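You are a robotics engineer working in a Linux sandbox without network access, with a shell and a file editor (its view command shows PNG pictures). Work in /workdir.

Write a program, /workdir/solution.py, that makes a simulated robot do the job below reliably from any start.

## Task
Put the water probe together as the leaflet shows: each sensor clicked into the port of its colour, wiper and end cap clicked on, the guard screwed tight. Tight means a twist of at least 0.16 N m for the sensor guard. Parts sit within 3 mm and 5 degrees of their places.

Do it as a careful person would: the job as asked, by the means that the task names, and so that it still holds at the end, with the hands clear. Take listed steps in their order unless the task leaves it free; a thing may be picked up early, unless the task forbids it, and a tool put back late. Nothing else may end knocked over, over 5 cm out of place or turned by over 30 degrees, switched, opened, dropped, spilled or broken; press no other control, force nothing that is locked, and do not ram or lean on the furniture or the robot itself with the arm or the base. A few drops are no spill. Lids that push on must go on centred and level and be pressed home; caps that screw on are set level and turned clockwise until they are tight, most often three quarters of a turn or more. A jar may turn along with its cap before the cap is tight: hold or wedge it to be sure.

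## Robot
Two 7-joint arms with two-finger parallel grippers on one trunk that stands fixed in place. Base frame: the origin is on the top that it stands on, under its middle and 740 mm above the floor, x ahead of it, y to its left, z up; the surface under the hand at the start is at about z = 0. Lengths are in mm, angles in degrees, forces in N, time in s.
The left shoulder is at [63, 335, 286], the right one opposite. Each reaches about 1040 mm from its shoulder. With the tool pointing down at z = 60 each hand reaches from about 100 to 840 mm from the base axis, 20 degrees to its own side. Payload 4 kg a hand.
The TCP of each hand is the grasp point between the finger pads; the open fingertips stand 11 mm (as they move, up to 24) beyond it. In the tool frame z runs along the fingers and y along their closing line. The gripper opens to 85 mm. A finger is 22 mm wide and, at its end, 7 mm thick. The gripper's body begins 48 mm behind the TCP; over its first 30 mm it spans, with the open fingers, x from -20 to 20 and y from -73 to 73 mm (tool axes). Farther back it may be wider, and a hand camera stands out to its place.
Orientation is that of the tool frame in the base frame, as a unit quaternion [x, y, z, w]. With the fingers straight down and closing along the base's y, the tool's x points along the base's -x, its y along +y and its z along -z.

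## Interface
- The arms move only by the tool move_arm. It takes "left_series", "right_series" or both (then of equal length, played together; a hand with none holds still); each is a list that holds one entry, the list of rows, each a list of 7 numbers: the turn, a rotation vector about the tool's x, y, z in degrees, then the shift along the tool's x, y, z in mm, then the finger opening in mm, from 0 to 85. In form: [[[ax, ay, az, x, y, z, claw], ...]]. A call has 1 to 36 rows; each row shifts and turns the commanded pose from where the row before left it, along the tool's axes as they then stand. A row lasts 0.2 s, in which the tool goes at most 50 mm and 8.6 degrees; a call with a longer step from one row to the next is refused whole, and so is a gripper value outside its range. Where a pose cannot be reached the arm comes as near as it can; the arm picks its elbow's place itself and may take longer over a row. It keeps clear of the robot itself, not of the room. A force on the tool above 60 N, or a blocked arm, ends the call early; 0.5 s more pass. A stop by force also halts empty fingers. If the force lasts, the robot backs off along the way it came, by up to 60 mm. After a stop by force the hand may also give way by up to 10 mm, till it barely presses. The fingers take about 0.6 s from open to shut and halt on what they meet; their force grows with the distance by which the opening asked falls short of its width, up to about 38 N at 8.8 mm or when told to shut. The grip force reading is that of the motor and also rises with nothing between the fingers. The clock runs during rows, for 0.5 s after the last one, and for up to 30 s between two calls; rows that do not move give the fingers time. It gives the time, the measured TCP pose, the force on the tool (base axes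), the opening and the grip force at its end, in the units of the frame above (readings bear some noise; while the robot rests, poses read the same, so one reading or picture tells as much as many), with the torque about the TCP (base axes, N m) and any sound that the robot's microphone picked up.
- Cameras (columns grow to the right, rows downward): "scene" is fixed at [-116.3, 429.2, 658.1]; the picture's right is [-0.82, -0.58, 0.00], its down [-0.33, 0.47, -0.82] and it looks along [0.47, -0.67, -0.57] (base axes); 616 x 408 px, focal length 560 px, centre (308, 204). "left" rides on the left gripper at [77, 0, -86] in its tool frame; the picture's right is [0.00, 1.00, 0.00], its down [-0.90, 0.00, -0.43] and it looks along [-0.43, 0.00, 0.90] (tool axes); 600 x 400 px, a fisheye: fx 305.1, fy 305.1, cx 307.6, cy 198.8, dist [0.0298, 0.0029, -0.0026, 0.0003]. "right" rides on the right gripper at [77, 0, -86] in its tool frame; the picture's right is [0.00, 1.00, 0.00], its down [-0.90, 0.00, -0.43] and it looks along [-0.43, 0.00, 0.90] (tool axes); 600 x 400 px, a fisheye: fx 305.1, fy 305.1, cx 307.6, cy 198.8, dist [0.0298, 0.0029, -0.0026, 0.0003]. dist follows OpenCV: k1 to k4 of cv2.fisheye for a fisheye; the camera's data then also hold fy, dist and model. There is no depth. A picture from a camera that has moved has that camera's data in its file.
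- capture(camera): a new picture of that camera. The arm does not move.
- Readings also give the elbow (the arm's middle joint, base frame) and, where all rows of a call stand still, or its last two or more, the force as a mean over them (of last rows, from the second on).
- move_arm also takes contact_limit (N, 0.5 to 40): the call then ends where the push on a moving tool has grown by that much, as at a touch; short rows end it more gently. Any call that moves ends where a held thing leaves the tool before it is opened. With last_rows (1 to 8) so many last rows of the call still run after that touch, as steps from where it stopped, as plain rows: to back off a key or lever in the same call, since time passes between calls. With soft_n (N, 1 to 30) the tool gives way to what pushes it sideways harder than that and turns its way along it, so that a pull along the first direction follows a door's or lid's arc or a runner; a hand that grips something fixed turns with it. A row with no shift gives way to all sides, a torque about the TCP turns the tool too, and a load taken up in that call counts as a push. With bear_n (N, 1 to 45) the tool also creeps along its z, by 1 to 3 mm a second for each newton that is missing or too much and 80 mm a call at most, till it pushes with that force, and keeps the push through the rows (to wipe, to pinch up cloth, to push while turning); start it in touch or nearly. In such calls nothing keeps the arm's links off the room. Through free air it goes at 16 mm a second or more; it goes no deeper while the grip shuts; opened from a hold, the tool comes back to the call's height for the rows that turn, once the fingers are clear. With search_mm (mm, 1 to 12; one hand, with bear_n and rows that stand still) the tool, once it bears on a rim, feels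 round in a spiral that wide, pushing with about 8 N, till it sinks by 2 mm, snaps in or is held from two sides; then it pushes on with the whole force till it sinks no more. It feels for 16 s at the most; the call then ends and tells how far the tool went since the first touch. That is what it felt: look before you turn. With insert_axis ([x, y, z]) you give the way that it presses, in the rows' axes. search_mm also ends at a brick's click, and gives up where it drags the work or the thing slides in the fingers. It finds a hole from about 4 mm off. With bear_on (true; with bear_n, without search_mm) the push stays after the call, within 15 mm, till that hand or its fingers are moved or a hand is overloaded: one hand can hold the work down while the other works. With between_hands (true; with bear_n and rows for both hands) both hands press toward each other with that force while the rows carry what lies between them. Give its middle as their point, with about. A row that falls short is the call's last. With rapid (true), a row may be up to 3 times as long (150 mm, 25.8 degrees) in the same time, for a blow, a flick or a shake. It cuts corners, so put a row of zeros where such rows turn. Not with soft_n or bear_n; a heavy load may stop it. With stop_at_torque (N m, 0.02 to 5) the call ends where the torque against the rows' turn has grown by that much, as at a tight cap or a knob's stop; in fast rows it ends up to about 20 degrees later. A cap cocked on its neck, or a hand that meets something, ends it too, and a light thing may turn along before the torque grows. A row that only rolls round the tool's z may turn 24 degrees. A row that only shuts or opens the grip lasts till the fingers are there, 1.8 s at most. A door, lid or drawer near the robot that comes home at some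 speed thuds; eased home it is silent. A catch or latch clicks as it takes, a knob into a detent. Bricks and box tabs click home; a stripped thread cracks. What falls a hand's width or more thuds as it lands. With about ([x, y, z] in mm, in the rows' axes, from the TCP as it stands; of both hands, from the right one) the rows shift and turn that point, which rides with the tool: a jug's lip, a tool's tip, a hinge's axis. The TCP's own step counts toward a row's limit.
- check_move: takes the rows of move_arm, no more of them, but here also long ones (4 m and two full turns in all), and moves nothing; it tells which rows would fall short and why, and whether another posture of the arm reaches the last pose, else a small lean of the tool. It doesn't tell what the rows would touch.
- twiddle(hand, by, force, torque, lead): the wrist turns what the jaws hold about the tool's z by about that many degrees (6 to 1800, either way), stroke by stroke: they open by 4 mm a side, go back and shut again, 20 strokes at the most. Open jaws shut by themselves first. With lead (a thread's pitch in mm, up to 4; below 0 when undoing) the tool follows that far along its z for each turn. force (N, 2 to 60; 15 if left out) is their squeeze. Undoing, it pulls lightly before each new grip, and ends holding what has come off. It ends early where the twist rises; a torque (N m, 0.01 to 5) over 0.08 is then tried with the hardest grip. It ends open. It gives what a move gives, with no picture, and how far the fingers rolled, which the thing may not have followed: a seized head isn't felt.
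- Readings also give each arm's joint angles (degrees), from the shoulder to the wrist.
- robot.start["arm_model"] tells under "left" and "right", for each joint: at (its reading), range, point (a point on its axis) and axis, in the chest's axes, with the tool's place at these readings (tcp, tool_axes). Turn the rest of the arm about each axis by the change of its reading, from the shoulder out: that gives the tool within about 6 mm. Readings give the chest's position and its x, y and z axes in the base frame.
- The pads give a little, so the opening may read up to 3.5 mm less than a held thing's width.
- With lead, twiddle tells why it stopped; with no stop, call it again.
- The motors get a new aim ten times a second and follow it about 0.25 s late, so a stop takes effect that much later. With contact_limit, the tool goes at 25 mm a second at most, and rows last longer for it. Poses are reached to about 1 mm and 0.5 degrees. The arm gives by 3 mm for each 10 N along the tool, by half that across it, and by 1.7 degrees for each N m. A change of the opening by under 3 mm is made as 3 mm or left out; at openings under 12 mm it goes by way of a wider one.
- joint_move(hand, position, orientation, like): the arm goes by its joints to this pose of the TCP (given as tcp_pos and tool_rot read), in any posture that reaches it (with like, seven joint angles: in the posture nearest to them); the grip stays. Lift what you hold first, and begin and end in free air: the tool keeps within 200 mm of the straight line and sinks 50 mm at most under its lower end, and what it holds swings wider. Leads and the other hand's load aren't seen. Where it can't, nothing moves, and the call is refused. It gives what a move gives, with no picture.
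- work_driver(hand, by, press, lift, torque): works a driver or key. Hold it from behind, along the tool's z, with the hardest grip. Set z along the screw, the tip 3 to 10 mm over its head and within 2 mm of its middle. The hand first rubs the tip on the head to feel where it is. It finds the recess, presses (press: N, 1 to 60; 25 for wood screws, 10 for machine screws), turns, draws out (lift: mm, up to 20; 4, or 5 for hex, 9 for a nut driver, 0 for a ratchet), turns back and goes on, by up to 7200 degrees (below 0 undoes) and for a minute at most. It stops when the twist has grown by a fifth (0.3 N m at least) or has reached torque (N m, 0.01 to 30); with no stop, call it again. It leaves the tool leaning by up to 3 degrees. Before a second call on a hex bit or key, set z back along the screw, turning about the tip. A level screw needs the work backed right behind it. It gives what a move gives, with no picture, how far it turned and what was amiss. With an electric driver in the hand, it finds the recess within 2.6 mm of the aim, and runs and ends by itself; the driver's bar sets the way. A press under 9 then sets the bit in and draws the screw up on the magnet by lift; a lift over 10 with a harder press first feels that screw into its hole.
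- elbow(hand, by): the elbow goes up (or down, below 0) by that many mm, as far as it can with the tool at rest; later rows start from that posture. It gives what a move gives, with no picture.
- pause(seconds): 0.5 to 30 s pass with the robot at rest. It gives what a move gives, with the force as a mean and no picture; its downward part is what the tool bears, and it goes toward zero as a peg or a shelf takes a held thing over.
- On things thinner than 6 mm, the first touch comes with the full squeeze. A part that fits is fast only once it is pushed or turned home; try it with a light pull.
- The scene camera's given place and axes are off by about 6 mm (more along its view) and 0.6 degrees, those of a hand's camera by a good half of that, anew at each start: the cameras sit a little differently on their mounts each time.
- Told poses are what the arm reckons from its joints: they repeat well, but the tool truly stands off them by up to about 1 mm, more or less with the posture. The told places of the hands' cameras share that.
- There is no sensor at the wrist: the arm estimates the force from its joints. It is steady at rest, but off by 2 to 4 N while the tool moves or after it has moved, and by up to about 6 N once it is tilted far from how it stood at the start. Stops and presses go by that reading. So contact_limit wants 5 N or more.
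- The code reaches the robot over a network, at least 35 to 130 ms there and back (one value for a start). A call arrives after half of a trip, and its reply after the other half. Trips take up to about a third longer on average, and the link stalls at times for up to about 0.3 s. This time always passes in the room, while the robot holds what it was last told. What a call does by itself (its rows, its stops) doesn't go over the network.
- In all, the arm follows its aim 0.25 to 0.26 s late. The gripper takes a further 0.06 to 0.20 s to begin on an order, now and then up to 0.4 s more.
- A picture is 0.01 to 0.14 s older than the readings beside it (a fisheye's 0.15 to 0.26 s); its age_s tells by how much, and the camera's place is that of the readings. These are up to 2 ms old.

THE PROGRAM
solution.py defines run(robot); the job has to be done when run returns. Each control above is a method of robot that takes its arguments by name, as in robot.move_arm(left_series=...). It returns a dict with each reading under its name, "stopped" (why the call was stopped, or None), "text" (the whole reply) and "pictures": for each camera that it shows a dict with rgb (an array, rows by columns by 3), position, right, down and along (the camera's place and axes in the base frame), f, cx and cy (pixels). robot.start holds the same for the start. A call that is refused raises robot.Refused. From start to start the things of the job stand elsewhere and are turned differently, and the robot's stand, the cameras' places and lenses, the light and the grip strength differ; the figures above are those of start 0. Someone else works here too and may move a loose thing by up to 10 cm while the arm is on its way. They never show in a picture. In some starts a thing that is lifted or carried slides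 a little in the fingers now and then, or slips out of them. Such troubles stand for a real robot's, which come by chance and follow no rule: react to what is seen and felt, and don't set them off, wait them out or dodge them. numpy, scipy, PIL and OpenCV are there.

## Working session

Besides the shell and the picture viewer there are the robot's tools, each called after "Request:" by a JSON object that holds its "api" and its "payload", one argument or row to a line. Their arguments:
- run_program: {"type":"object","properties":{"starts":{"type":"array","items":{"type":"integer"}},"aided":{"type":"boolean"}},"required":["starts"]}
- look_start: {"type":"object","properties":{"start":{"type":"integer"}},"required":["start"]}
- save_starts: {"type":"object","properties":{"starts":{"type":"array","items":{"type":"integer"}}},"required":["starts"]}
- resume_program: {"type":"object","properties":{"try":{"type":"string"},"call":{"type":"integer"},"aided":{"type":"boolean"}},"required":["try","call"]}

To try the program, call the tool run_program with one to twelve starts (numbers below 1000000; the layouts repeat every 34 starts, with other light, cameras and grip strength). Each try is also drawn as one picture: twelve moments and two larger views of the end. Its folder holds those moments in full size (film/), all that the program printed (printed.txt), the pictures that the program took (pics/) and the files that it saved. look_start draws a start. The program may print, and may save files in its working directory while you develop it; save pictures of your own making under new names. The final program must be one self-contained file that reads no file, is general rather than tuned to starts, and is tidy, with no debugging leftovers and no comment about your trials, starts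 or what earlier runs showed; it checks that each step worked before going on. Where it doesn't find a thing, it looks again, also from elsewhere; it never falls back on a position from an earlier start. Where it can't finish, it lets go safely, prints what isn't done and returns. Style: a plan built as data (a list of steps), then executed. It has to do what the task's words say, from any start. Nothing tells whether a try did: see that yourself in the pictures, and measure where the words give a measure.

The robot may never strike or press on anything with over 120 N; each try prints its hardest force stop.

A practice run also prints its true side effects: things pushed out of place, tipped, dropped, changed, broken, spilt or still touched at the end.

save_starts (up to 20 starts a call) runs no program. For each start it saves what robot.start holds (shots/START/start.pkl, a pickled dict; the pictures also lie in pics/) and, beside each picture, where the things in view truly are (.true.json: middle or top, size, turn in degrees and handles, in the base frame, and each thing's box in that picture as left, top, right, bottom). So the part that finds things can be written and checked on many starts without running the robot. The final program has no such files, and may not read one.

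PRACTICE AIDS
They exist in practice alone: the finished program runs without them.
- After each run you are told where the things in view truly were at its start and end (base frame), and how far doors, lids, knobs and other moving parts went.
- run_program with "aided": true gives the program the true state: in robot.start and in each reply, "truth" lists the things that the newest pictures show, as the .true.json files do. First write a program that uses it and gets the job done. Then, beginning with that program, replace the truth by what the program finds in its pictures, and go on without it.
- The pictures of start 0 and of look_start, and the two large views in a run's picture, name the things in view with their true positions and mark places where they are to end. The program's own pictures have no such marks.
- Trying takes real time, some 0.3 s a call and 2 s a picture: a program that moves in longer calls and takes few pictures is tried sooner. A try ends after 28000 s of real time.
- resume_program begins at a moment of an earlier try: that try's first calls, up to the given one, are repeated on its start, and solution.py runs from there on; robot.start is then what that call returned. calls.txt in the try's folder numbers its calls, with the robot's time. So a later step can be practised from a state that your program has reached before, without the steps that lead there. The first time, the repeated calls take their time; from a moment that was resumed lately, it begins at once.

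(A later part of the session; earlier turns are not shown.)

View /workdir/pics/sheet0.png

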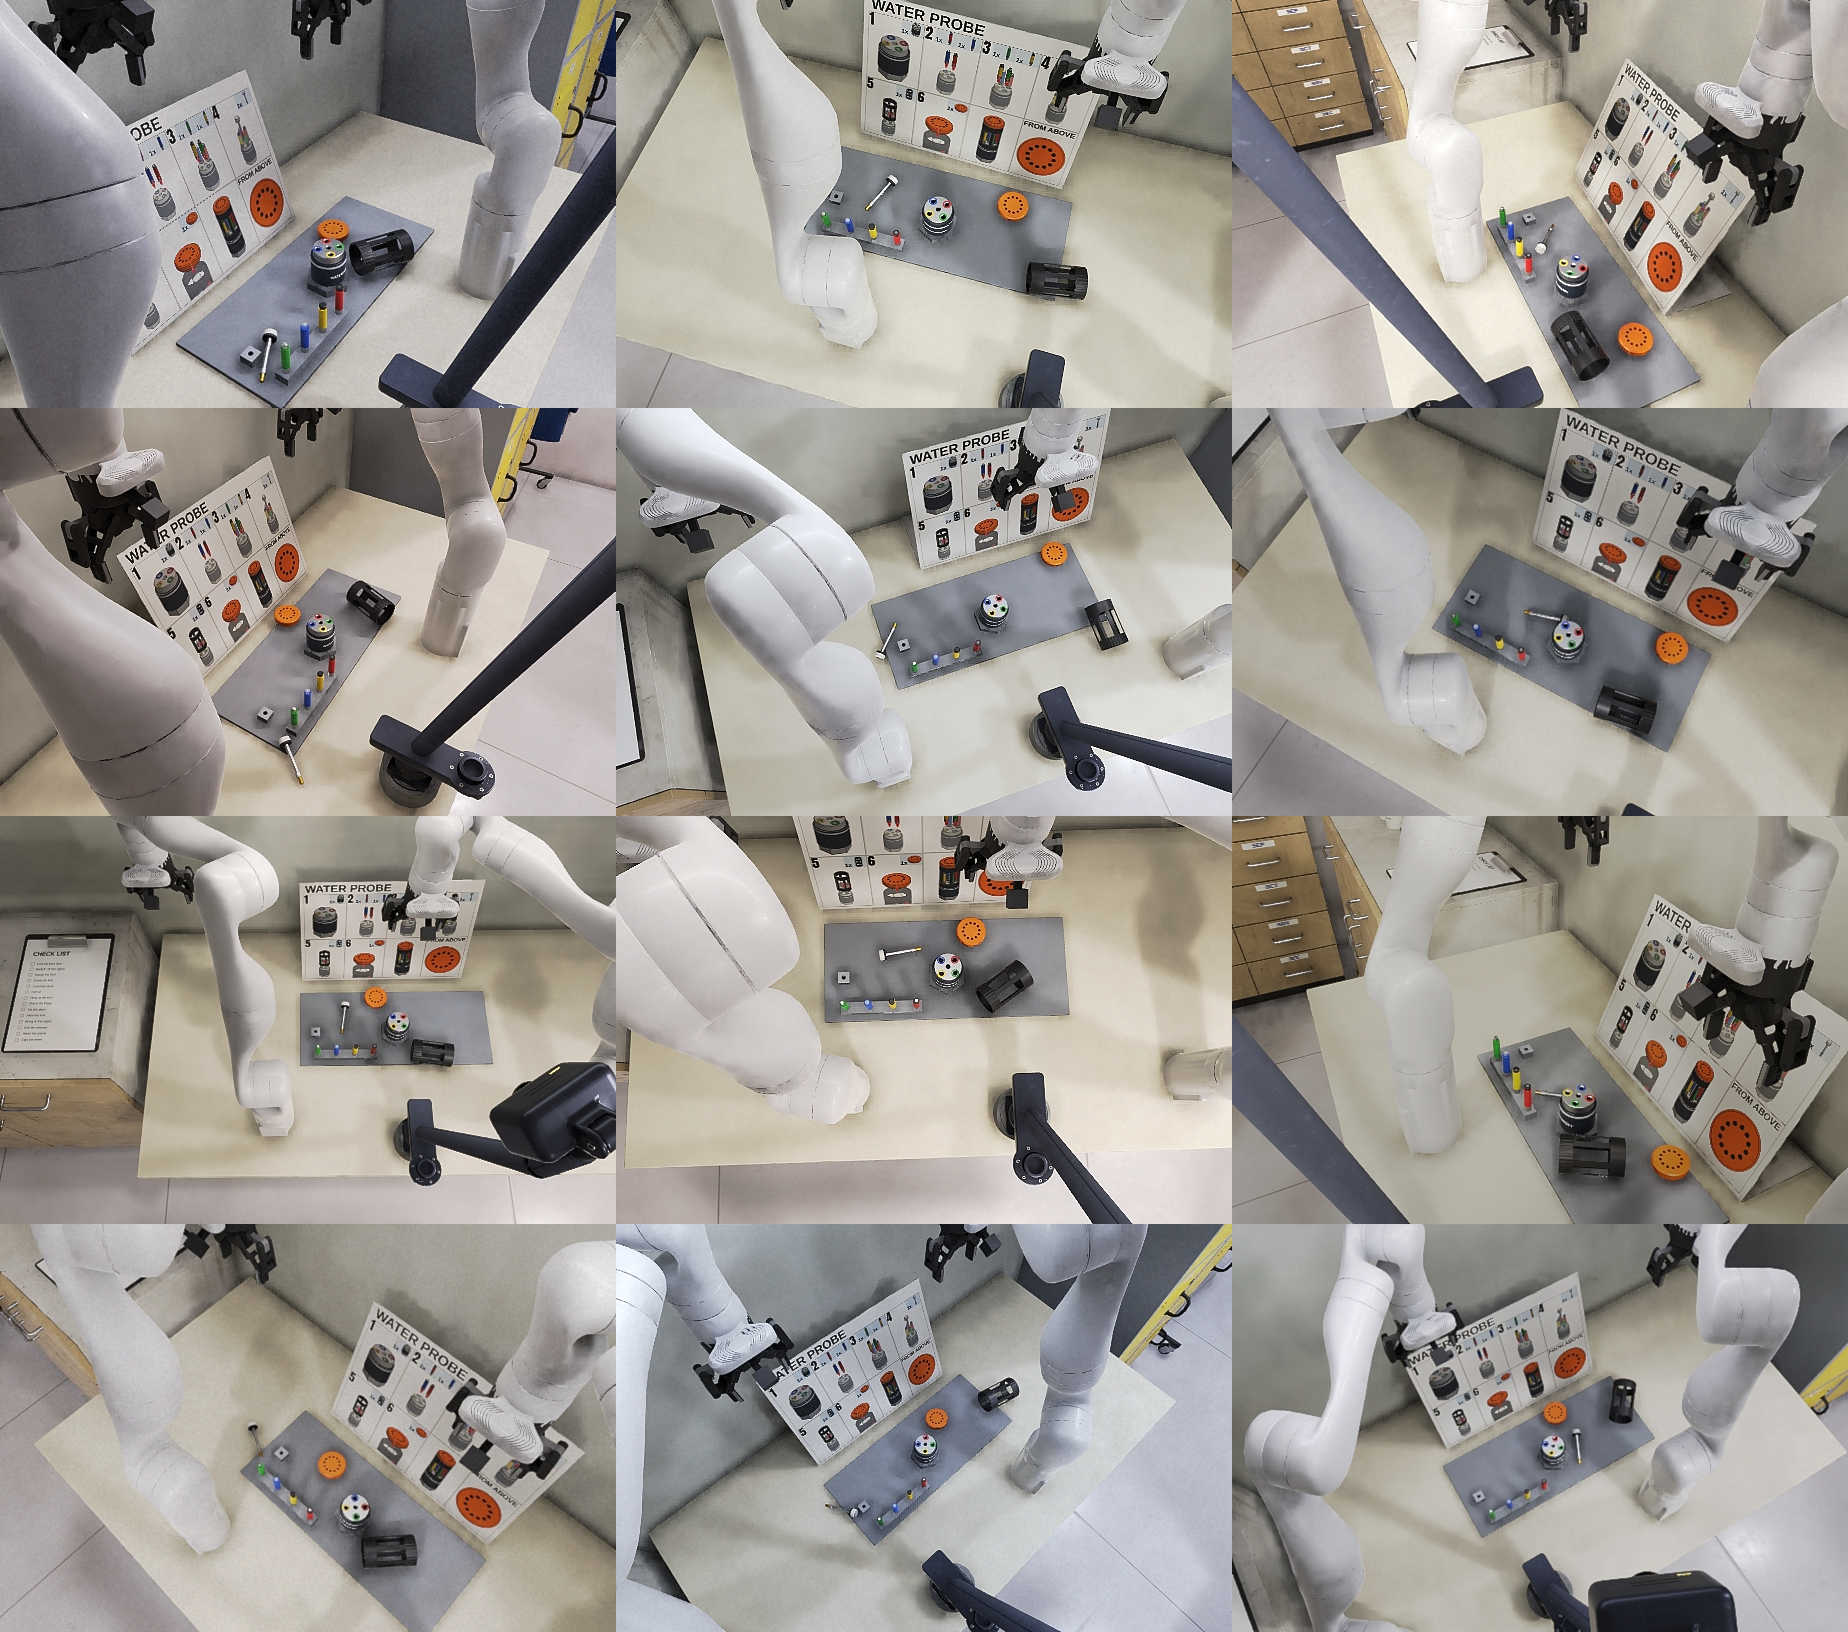

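View /workdir/pics/sheet1.png

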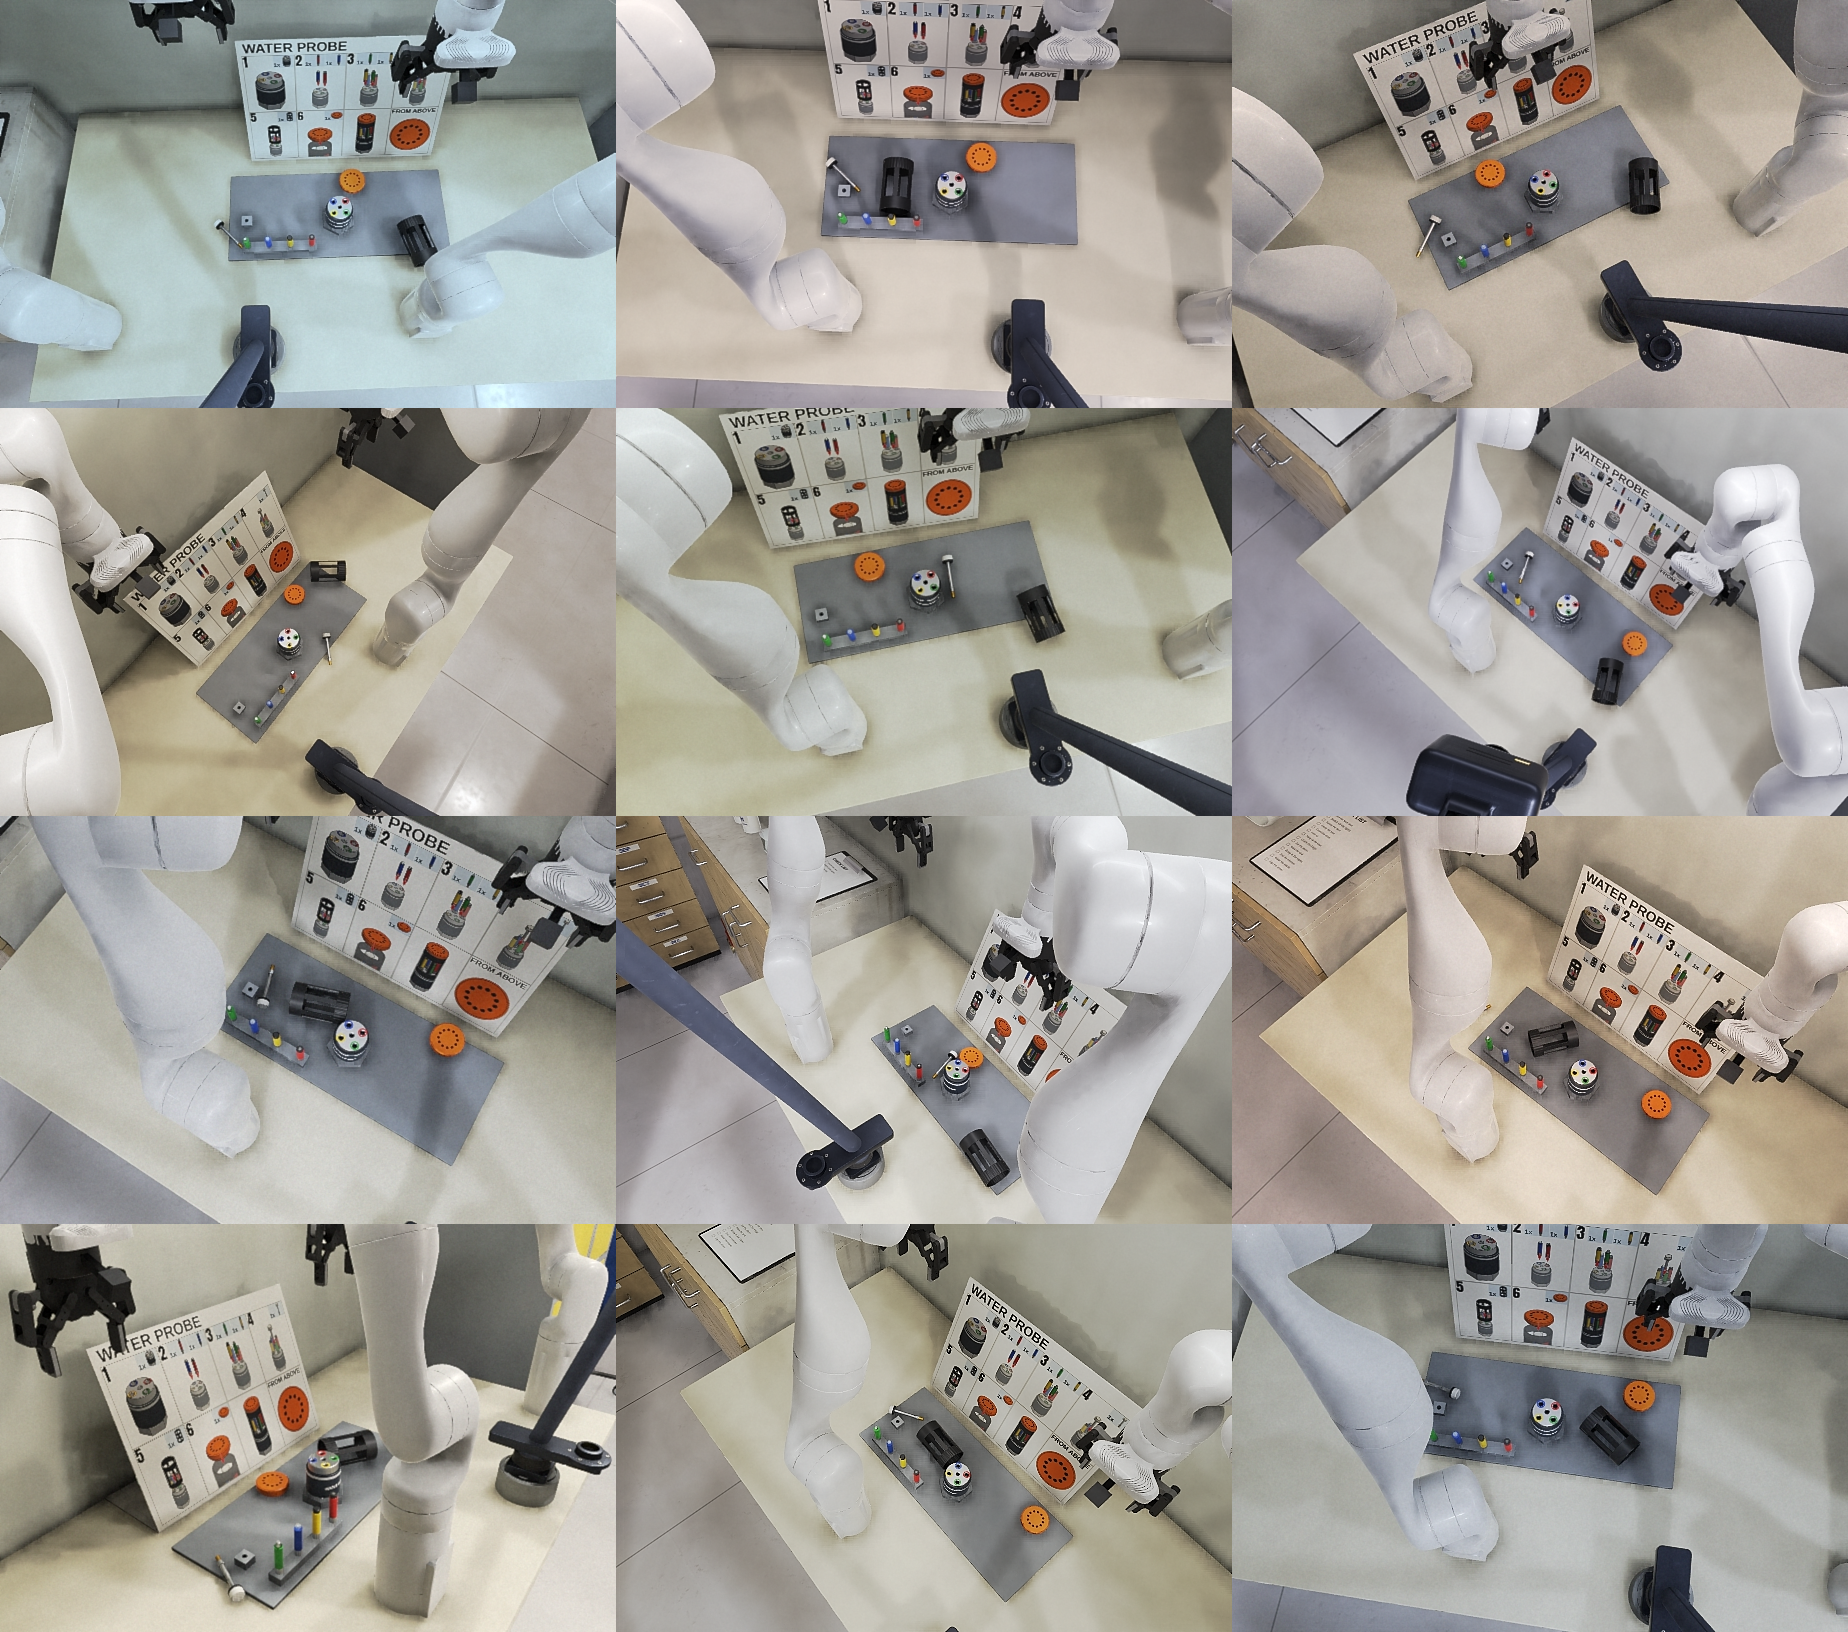

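```bash
mkdir -p /workdir/dev; cd /workdir; cat > dev/base0.py <<'E'
import numpy as np, time, pickle
from scipy.spatial.transform import Rotation as Rot
from PIL import Image
DOWN=np.array([[-1.,0,0],[0,1,0],[0,0,-1]])
def Rz(a): return Rot.from_euler('z',a,degrees=True).as_matrix()
def Ry(a): return Rot.from_euler('y',a,degrees=True).as_matrix()
def Rx(a): return Rot.from_euler('x',a,degrees=True).as_matrix()
class B:
    def __init__(s,robot):
        s.r=robot; s.last=robot.start; s.w={h:robot.start[h+'_gripper_width'] for h in('left','right')}
        s.w={h:min(85,v) for h,v in s.w.items()}
    def pose(s,h):
        return np.array(s.last[h+'_tcp_pos'],float), Rot.from_quat(s.last[h+'_tool_rot']).as_matrix()
    def rows(s,h,p,R,w,step=40,ang=8):
        p0,R0=s.pose(h)
        rv=Rot.from_matrix(R0.T@R).as_rotvec(degrees=True)
        n=int(max(1,np.ceil(np.linalg.norm(p-p0)/step),np.ceil(np.linalg.norm(rv)/ang)))
        out=[];Rc=R0
        for i in range(n):
            d=Rc.T@(p-p0)/n
            out.append([*(rv/n),*d,w]); Rc=Rc@Rot.from_rotvec(rv/n,degrees=True).as_matrix()
        return [[float(x) for x in r] for r in out]
    def go(s,h,p,R=None,w=None,step=40,ang=8,**kw):
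        if R is None: R=s.pose(h)[1]
        if w is not None: s.w[h]=w
        rows=s.rows(h,np.array(p,float),R,s.w[h],step,ang)
        for i in range(0,len(rows),36):
            t=time.time()
            s.last=s.r.move_arm(**{h+'_series':[rows[i:i+36]]},**kw)
            if s.last['stopped']: break
        q,Q=s.pose(h)
        print('go',h,np.round(p,1),'err',np.round(q-p,1),np.round(Rot.from_matrix(Q@R.T).as_rotvec(degrees=True),1),'stop',s.last['stopped'],'F',s.last[h+'_force'],'w',s.last[h+'_gripper_width'],'J',s.last[h+'_joint angles'],'t',s.last['time_s'],round(time.time()-t,1))
        return s.last
    def snap(s,c,name):
        t=time.time()
        r=s.r.capture(camera=c)
        p=r['pictures'][c]
        Image.fromarray(p['rgb']).save(name+'.png')
        pickle.dump((p,r.get('truth'),{k:v for k,v in r.items() if k not in('pictures','truth')}),open(name+'.pkl','wb'))
        return p
E
cat dev/base0.py > solution.py; cat >> solution.py <<'E'
def look(b,h,target,dirn,dist,up,name):
    # camera looks along dirn at target
    a=np.array(dirn,float);a/=np.linalg.norm(a)
    up=np.array(up,float); d=-(up-a*(up@a)); d/=np.linalg.norm(d); r=np.cross(d,a)
    C=np.array([r,d,a]).T
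    Ct=np.array([[0,1,0],[-.9026,0,-.4304],[-.4304,0,.9026]]).T
    R=C@Ct.T
    p=np.array(target)-a*dist-R@np.array([77,0,-86])
    b.go(h,p,R); b.snap(h,name)
def run(robot):
    b=B(robot)
    print(robot.start['truth'])
    r=b.go('right',[300,-300,320],DOWN)
    print(r['text']); print(list(r.keys()), list(r['pictures'].keys()))
    b.go('left',[400,300,380],DOWN)
    b.go('right',[272,-170,250],DOWN); b.snap('right','top1')
    b.go('right',[272,-170,130],DOWN); b.snap('right','top2')
    b.go('right',[300,-170,110],DOWN); b.snap('right','top3')
    b.go('right',[272,-170,250],DOWN)
    b.go('right',[300,-100,200],Ry(-45)@DOWN); b.snap('right','leaf1')
    b.go('right',[350,-10,190],Ry(-45)@DOWN); b.snap('right','leaf2')
    b.go('right',[350,-160,190],Ry(-45)@DOWN); b.snap('right','leaf3')
    b.go('right',[300,-100,200],DOWN)
    b.go('right',[254,17,110],DOWN); b.snap('right','wip1')
    b.go('right',[212,-40,130],DOWN); b.snap('right','sens1')
    b.go('right',[221,-260,150],DOWN); b.snap('right','guard1')
    b.go('right',[334,-281,70],DOWN); b.snap('right','cap1')
    b.go('right',[300,-281,200],DOWN)
    r=robot.check_move(right_series=[[[0,0,0,0,0,-900,85]]]); print(r)
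E
```

```text
(no output)
```

Request:
{"api": "run_program", "payload": {
  "starts": [0],
  "aided": true
}}

```text
start 0: the program ran to its end; ended at 25 s after 26 calls; force stops 0; side effects: none; picture: runs/004_start0/film.png
truly, at the start (base frame, mm): blue sensor middle [212.0, -20.0, 40.0], turned -90.0 degrees; red sensor middle [212.0, -110.0, 43.0], turned -90.0 degrees; yellow sensor middle [212.0, -65.0, 44.0], turned -90.0 degrees; green sensor middle [212.0, 25.0, 44.0], turned -90.0 degrees; wiper middle [254.0, 17.0, 16.0], turned -178.0 degrees; sensor guard middle [221.0, -260.0, 37.0], turned 149.0 degrees; end cap middle [334.0, -281.0, 17.0], turned 177.0 degrees; water probe leaflet middle [498.0, -81.0, 143.0], turned -89.0 degrees; probe body middle [272.0, -170.0, 46.0], turned -90.0 degrees; grey work board middle [287.0, -170.0, 11.0], turned -90.0 degrees
truly, at the end (base frame, mm): blue sensor middle [212.0, -20.0, 40.0], turned -90.0 degrees; red sensor middle [212.0, -110.0, 43.0], turned -90.0 degrees; yellow sensor middle [212.0, -65.0, 44.0], turned -90.0 degrees; green sensor middle [212.0, 25.0, 44.0], turned -90.0 degrees; wiper middle [254.0, 17.0, 16.0], turned -178.0 degrees; sensor guard middle [221.0, -260.0, 37.0], turned 149.0 degrees; end cap middle [334.0, -281.0, 17.0], turned 177.0 degrees; probe body middle [272.0, -170.0, 46.0], turned -90.0 degrees; grey work board middle [287.0, -170.0, 11.0], turned -90.0 degrees; water probe leaflet middle [498.0, -81.0, 143.0], turned -89.0 degrees
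[107.3, 51.8, 92.4, 116.8, -54.3, 75.7, -174.1] t 18.8 0.7
go right [212 -40 130] err [60.9  8.1 17.7] [0.3 0.2 0.1] stop None F [0.6, 1.2, -0.2] w 85.1 J [107.3, 51.7, 92.4, 117.0, -54.4, 75.6, -174.1] t 19.8 0.6
go right [ 221 -260  150] err [ 2.4 10.   1.2] [ 0.1 -0.1  0.2] stop None F [0.5, 2.2, -1.2] w 85.1 J [104.6, 35.4, 117.6, 145.1, -36.9, 59.0, -140.6] t 21.9 1.2
go right [ 334 -281   70] err [ 0.1 -1.3 -0.3] [-0.2  0.2 -0.3] stop None F [-3.0, 2.2, -1.0] w 85.1 J [60.0, 42.3, 74.3, 137.2, -60.0, 48.2, -121.8] t 23.5 1.0
go right [ 300 -281  200] err [-0.6 -0.4  0.7] [-0.1 -0.2  0. ] stop None F [-0.3, 1.1, -1.5] w 85.1 J [90.7, 30.9, 111.6, 130.6, -31.8, 65.2, -141.5] t 25.2 1.0
{'stopped': None, 'text': 'right hand would fall short: row 1 (row 1: joint 6, 7 at its end (1 is at the shoulder); short by 564.0 mm and 0.0 degrees; no clear posture reaches the last pose from here)', 'right hand would fall short': 'row 1 (row 1: joint 6, 7 at its end (1 is at the shoulder); short by 564.0 mm and 0.0 degrees; no clear posture reaches the last pose from here)', 'truth': [{'name': 'blue sensor', 'centre': [212.0, -20.0, 40.0], 'size': [12.0, 12.0, 60.0], 'yaw': -90.0, 'tilt': 0, 'foot_top_z': [10.0, 70.0]}, {'name': 'red sensor', 'centre': [212.0, -110.0, 43.0], 'size': [12.0, 12.0, 66.0], 'yaw': -90.0, 'tilt': 0, 'foot_top_z': [10.0, 76.0]}, {'name': 'yellow sensor', 'centre': [212.0, -65.0, 44.0], 'size': [12.0, 12.0, 67.0], 'yaw': -90.0, 'tilt': 0, 'foot_top_z': [10.0, 77.0]}, {'name': 'green sensor', 'centre': [212.0, 25.0, 44.0], 'size': [12.0, 12.0, 68.0], 'yaw': -90.0, 'tilt': 0, 'foot_top_z': [10.0, 78.0]}, {'name': 'wiper', 'centre': [254.0, 17.0, 16.0], 'size': [22.0, 22.0, 84.0], 'yaw': -178.0, 'tilt': 84, 'foot_top_z': [-1.0, 33.0]}, {'name': 'sensor guard',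 'centre': [221.0, -260.0, 37.0], 'size': [58.0, 58.0, 96.0], 'yaw': 149.0, 'tilt': 90, 'foot_top_z': [5.0, 69.0]}, {'name': 'end cap', 'centre': [334.0, -281.0, 17.0], 'size': [58.0, 58.0, 18.0], 'yaw': 177.0, 'tilt': 0, 'foot_top_z': [8.0, 26.0]}, {'name': 'probe body', 'centre': [272.0, -170.0, 46.0], 'size': [58.0, 58.0, 75.0], 'yaw': -90.0, 'tilt': 0, 'foot_top_z': [8.0, 83.0]}, {'name': 'grey work board', 'centre': [287.0, -170.0, 11.0], 'size': [480.0, 200.0, 22.0], 'yaw': -90.0, 'tilt': 0, 'foot_top_z': [0.0, 22.0]}, {'name': 'water probe leaflet', 'centre': [498.0, -81.0, 143.0], 'size': [420.0, 145.0, 287.0], 'yaw': -89.0, 'tilt': 0, 'foot_top_z': [0.0, 287.0]}], 'pictures': {}}
```

```bash
cd /workdir; ls -R runs/004_start0 | head -80; cut -c1-400 runs/004_start0/printed.txt; cat runs/004_start0/calls.txt | cut -c1-200
```

```text
runs/004_start0:
calls.txt
cap1.pkl
cap1.png
film
film.png
guard1.pkl
guard1.png
leaf1.pkl
leaf1.png
leaf2.pkl
leaf2.png
leaf3.pkl
leaf3.png
pics
printed.txt
sens1.pkl
sens1.png
solution.py
top1.pkl
top1.png
top2.pkl
top2.png
top3.pkl
top3.png
wip1.pkl
wip1.png

runs/004_start0/film:
00_0s.png
01_0s.png
02_6s.png
03_6s.png
04_13s.png
05_13s.png
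06_19s.png
07_19s.png
08_25s.png
09_25s.png
10_25s.png
11_25s.png

runs/004_start0/pics:
000_left.json
000_left.png
000_right.json
000_right.png
000_scene.json
000_scene.png
005_right.json
005_right.png
007_right.json
007_right.png
009_right.json
009_right.png
013_right.json
013_right.png
015_right.json
015_right.png
017_right.json
017_right.png
021_right.json
021_right.png
023_right.json
023_right.png
025_right.json
025_right.png
027_right.json
027_right.png
[{'name': 'blue sensor', 'centre': [212.0, -20.0, 40.0], 'size': [12.0, 12.0, 60.0], 'yaw': -90.0, 'tilt': 0, 'foot_top_z': [10.0, 70.0]}, {'name': 'red sensor', 'centre': [212.0, -110.0, 43.0], 'size': [12.0, 12.0, 66.0], 'yaw': -90.0, 'tilt': 0, 'foot_top_z': [10.0, 76.0]}, {'name': 'yellow sensor', 'centre': [212.0, -65.0, 44.0], 'size': [12.0, 12.0, 67.0], 'yaw': -90.0, 'tilt': 0, 'foot_top_z'
go right [ 300 -300  320] err [0.3 0.5 0.1] [-0.2 -0.2  0. ] stop None F [0.8, 1.5, -1.2] w 85.1 J [95.2, 32.3, 130.1, 113.5, -24.2, 88.5, -139.7] t 2.3 1.5
time_s: 2.3
left_tcp_pos: [457.8, 41.8, 385.5]
left_tool_rot: [0.001, 1.0, 0.0, -0.001]
left_force: [-0.3, 0.7, -0.4]
left_wrist_torque: [-0.1, -0.03, -0.01]
left_gripper_width: 85.1
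left_grip_force: 0.1
left_joint angles: [31.0, 25.5, -8.8, 59.5, 3.7, 95.3, 141.5]
left_elbow: [218.1, 242.0, 666.1]
right_tcp_pos: [300.3, -299.5, 320.1]
right_tool_rot: [0.0, 1.0, -0.002, 0.002]
right_force: [0.8, 1.5, -1.2]
right_wrist_torque: [-0.11, 0.11, -0.01]
right_gripper_width: 85.1
right_grip_force: 0.0
right_joint angles: [95.2, 32.3, 130.1, 113.5, -24.2, 88.5, -139.7]
right_elbow: [55.1, -99.9, 638.9]
right joints allow a turn about the tool's z of: [70.0, -350.0]
chest position: [0.1, -0.1, 285.8]
chest axes: [[1.0, 0.0, 0.0], [0.0, 1.0, 0.0], [0.0, 0.0, 1.0]]
['stopped', 'text', 'time_s', 'left_tcp_pos', 'left_tool_rot', 'left_force', 'left_wrist_torque', 'left_gripper_width', 'left_grip_force', 'left_joint angles', 'left_elbow', 'right_tcp_pos', 'right_tool_rot', 'right_force', 'right_wrist_torque', 'right_gripper_width', 'right_grip_force', 'right_joint angles', 'right_elbow', "right joints allow a turn about the tool's z of", 'chest position', 'ches
go left [400 300 380] err [-0.5  0.6  0.5] [-0.1  0.   0. ] stop None F [-0.4, 0.3, 1.1] w 85.1 J [3.4, 3.7, -1.4, 89.2, 0.0, 87.1, 175.3] t 4.5 1.3
go right [ 272 -170  250] err [-0.1  0.3 -0.4] [-0.2  0.1  0. ] stop None F [0.5, -0.7, 2.1] w 85.1 J [104.5, 48.1, 122.7, 121.0, -38.6, 90.0, -150.6] t 6.0 0.9
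go right [ 272 -170  130] err [0.3 0.2 0.3] [0.3 0.  0. ] stop None F [-0.4, 0.8, 1.3] w 85.1 J [96.2, 55.4, 106.4, 135.2, -54.6, 76.4, -140.3] t 7.4 0.8
go right [ 300 -170  110] err [-0.1  0.  -0.4] [-0.2 -0.2  0.1] stop None F [-3.3, 0.5, 0.3] w 85.1 J [90.4, 57.7, 100.1, 133.1, -59.5, 74.9, -138.4] t 8.6 0.8
go right [ 272 -170  250] err [ 0.  -1.  -0.1] [ 0.1  0.  -0.1] stop None F [-0.5, 1.3, -1.2] w 85.1 J [104.3, 48.0, 123.0, 121.1, -38.7, 90.1, -150.2] t 10.2 0.9
go right [ 300 -100  200] err [0.1 0.8 0.7] [-0.3 -0.  -0.1] stop None F [-1.6, -1.5, -0.4] w 85.1 J [138.1, 72.2, 119.6, 141.9, -64.5, 48.5, -167.5] t 12.8 1.5
go right [350 -10 190] err [-38.6 -69.2   8.5] [ 0.1 -0.2  0. ] stop None F [-2.4, -1.4, -1.0] w 85.1 J [139.0, 64.3, 109.6, 139.2, -62.0, 37.4, -175.7] t 14.4 1.0
go right [ 350 -160  190] err [-20.4  42.4   4.3] [ 0.2 -0.   0.2] stop None F [-2.1, 0.5, 0.1] w 85.1 J [135.5, 57.1, 108.8, 145.2, -71.4, 29.3, -159.5] t 15.6 0.7
go right [ 300 -100  200] err [ 0.2 -0.5  0.3] [-0.3  0.1 -0.3] stop None F [1.9, 0.4, -0.1] w 85.1 J [104.1, 42.5, 98.7, 117.2, -43.2, 75.8, -169.6] t 17.6 1.2
go right [254  17 110] err [ 18.9 -48.9  37.9] [0.1 0.2 0.2] stop None F [0.9, 0.3, -0.4] w 85.1 J [107.3, 51.8, 92.4, 116.8, -54.3, 75.7, -174.1] t 18.8 0.7
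go right [212 -40 130] err [60.9  8.1 17.7] [0.3 0.2 0.1] stop None F [0.6, 1.2, -0.2] w 85.1 J [107.3, 51.7, 92.4, 117.0, -54.4, 75.6, -174.1] t 19.8 0.6
go right [ 221 -260  150] err [ 2.4 10.   1.2] [ 0.1 -0.1  0.2] stop None F [0.5, 2.2, -1.2] w 85.1 J [104.6, 35.4, 117.6, 145.1, -36.9, 59.0, -140.6] t 21.9 1.2
go right [ 334 -281   70] err [ 0.1 -1.3 -0.3] [-0.2  0.2 -0.3] stop None F [-3.0, 2.2, -1.0] w 85.1 J [60.0, 42.3, 74.3, 137.2, -60.0, 48.2, -121.8] t 23.5 1.0
go right [ 300 -281  200] err [-0.6 -0.4  0.7] [-0.1 -0.2  0. ] stop None F [-0.3, 1.1, -1.5] w 85.1 J [90.7, 30.9, 111.6, 130.6, -31.8, 65.2, -141.5] t 25.2 1.0
{'stopped': None, 'text': 'right hand would fall short: row 1 (row 1: joint 6, 7 at its end (1 is at the shoulder); short by 564.0 mm and 0.0 degrees; no clear posture reaches the last pose from here)', 'right hand would fall short': 'row 1 (row 1: joint 6, 7 at its end (1 is at the shoulder); short by 564.0 mm and 0.0 degrees; no clear posture reaches the last pose from here)', 'truth': [{'name':
1 2.3 s move_arm
2 4.5 s move_arm
3 6.0 s move_arm
4 6.1 s capture
5 7.4 s move_arm
6 7.5 s capture
7 8.6 s move_arm
8 8.6 s capture
9 10.2 s move_arm
10 12.8 s move_arm
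11 12.8 s capture
12 14.4 s move_arm
13 14.5 s capture
14 15.6 s move_arm
15 15.7 s capture
16 17.6 s move_arm
17 18.8 s move_arm
18 18.9 s capture
19 19.8 s move_arm
20 19.8 s capture
21 21.9 s move_arm
22 21.9 s capture
23 23.5 s move_arm
24 23.5 s capture
25 25.2 s move_arm
26 25.3 s check_move
```

View /workdir/runs/004_start0/film.png

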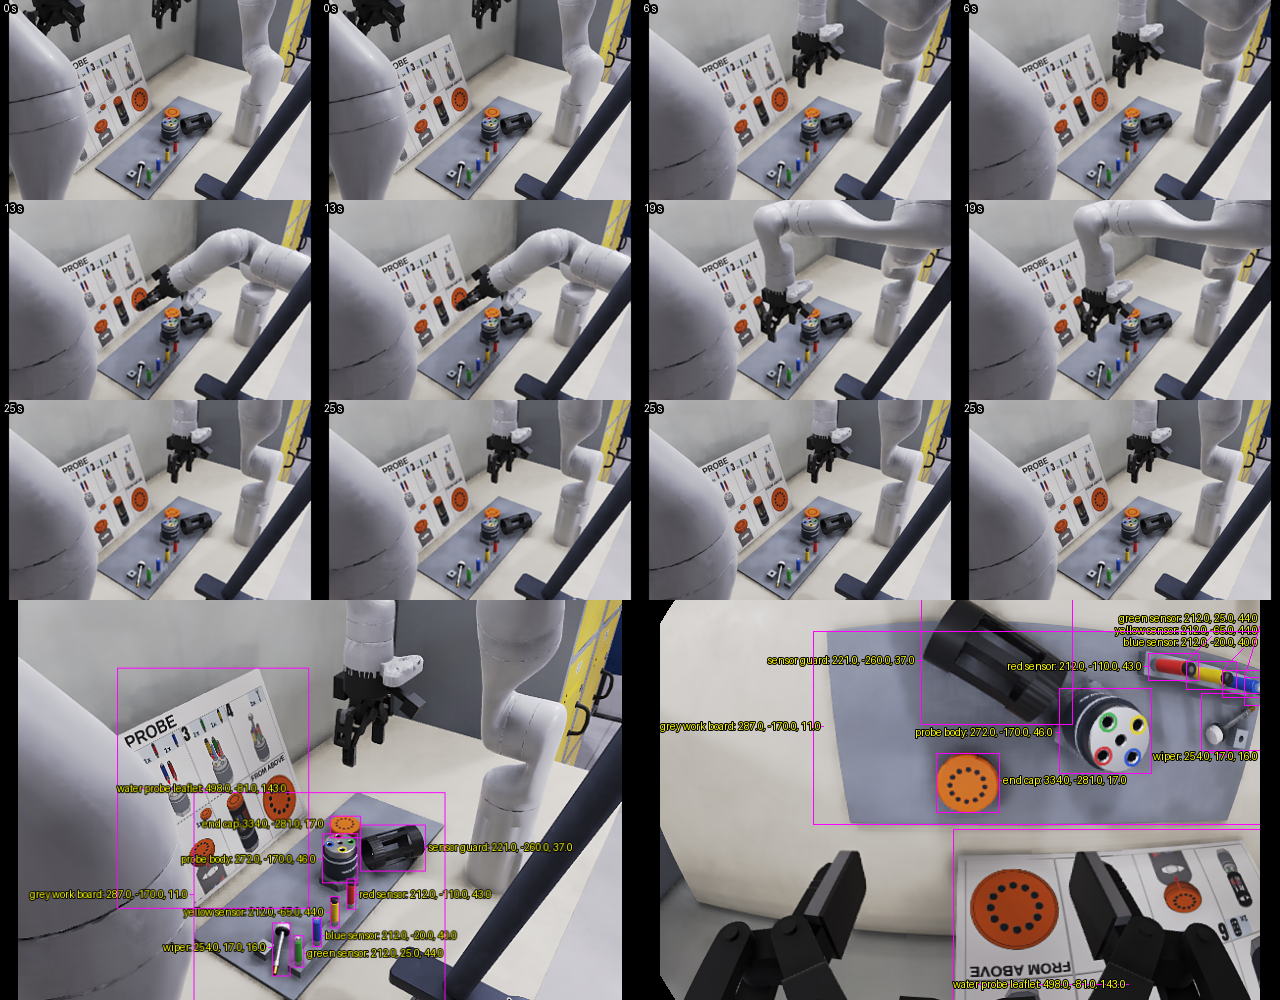

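```bash
cd /workdir; cat > dev/mont.py <<'E'
import sys
from PIL import Image
out=sys.argv[1]; cols=int(sys.argv[2]); sc=float(sys.argv[3]); fs=sys.argv[4:]
ims=[]
for f in fs:
    crop=None
    if '@' in f: f,c=f.split('@'); crop=[int(x) for x in c.split(',')]
    im=Image.open(f).convert('RGB')
    if crop: im=im.crop(crop)
    ims.append(im.resize((int(im.width*sc),int(im.height*sc)),Image.LANCZOS))
w=max(i.width for i in ims);h=max(i.height for i in ims)
W=Image.new('RGB',(w*cols,h*((len(ims)+cols-1)//cols)))
for k,i in enumerate(ims): W.paste(i,((k%cols)*w,(k//cols)*h))
W.save(out)
E
cd runs/004_start0; python3 ../../dev/mont.py ../../pics/m.png 2 1.5 leaf1.png leaf2.png top2.png top3.png guard1.png cap1.png
```

```text
(no output)
```

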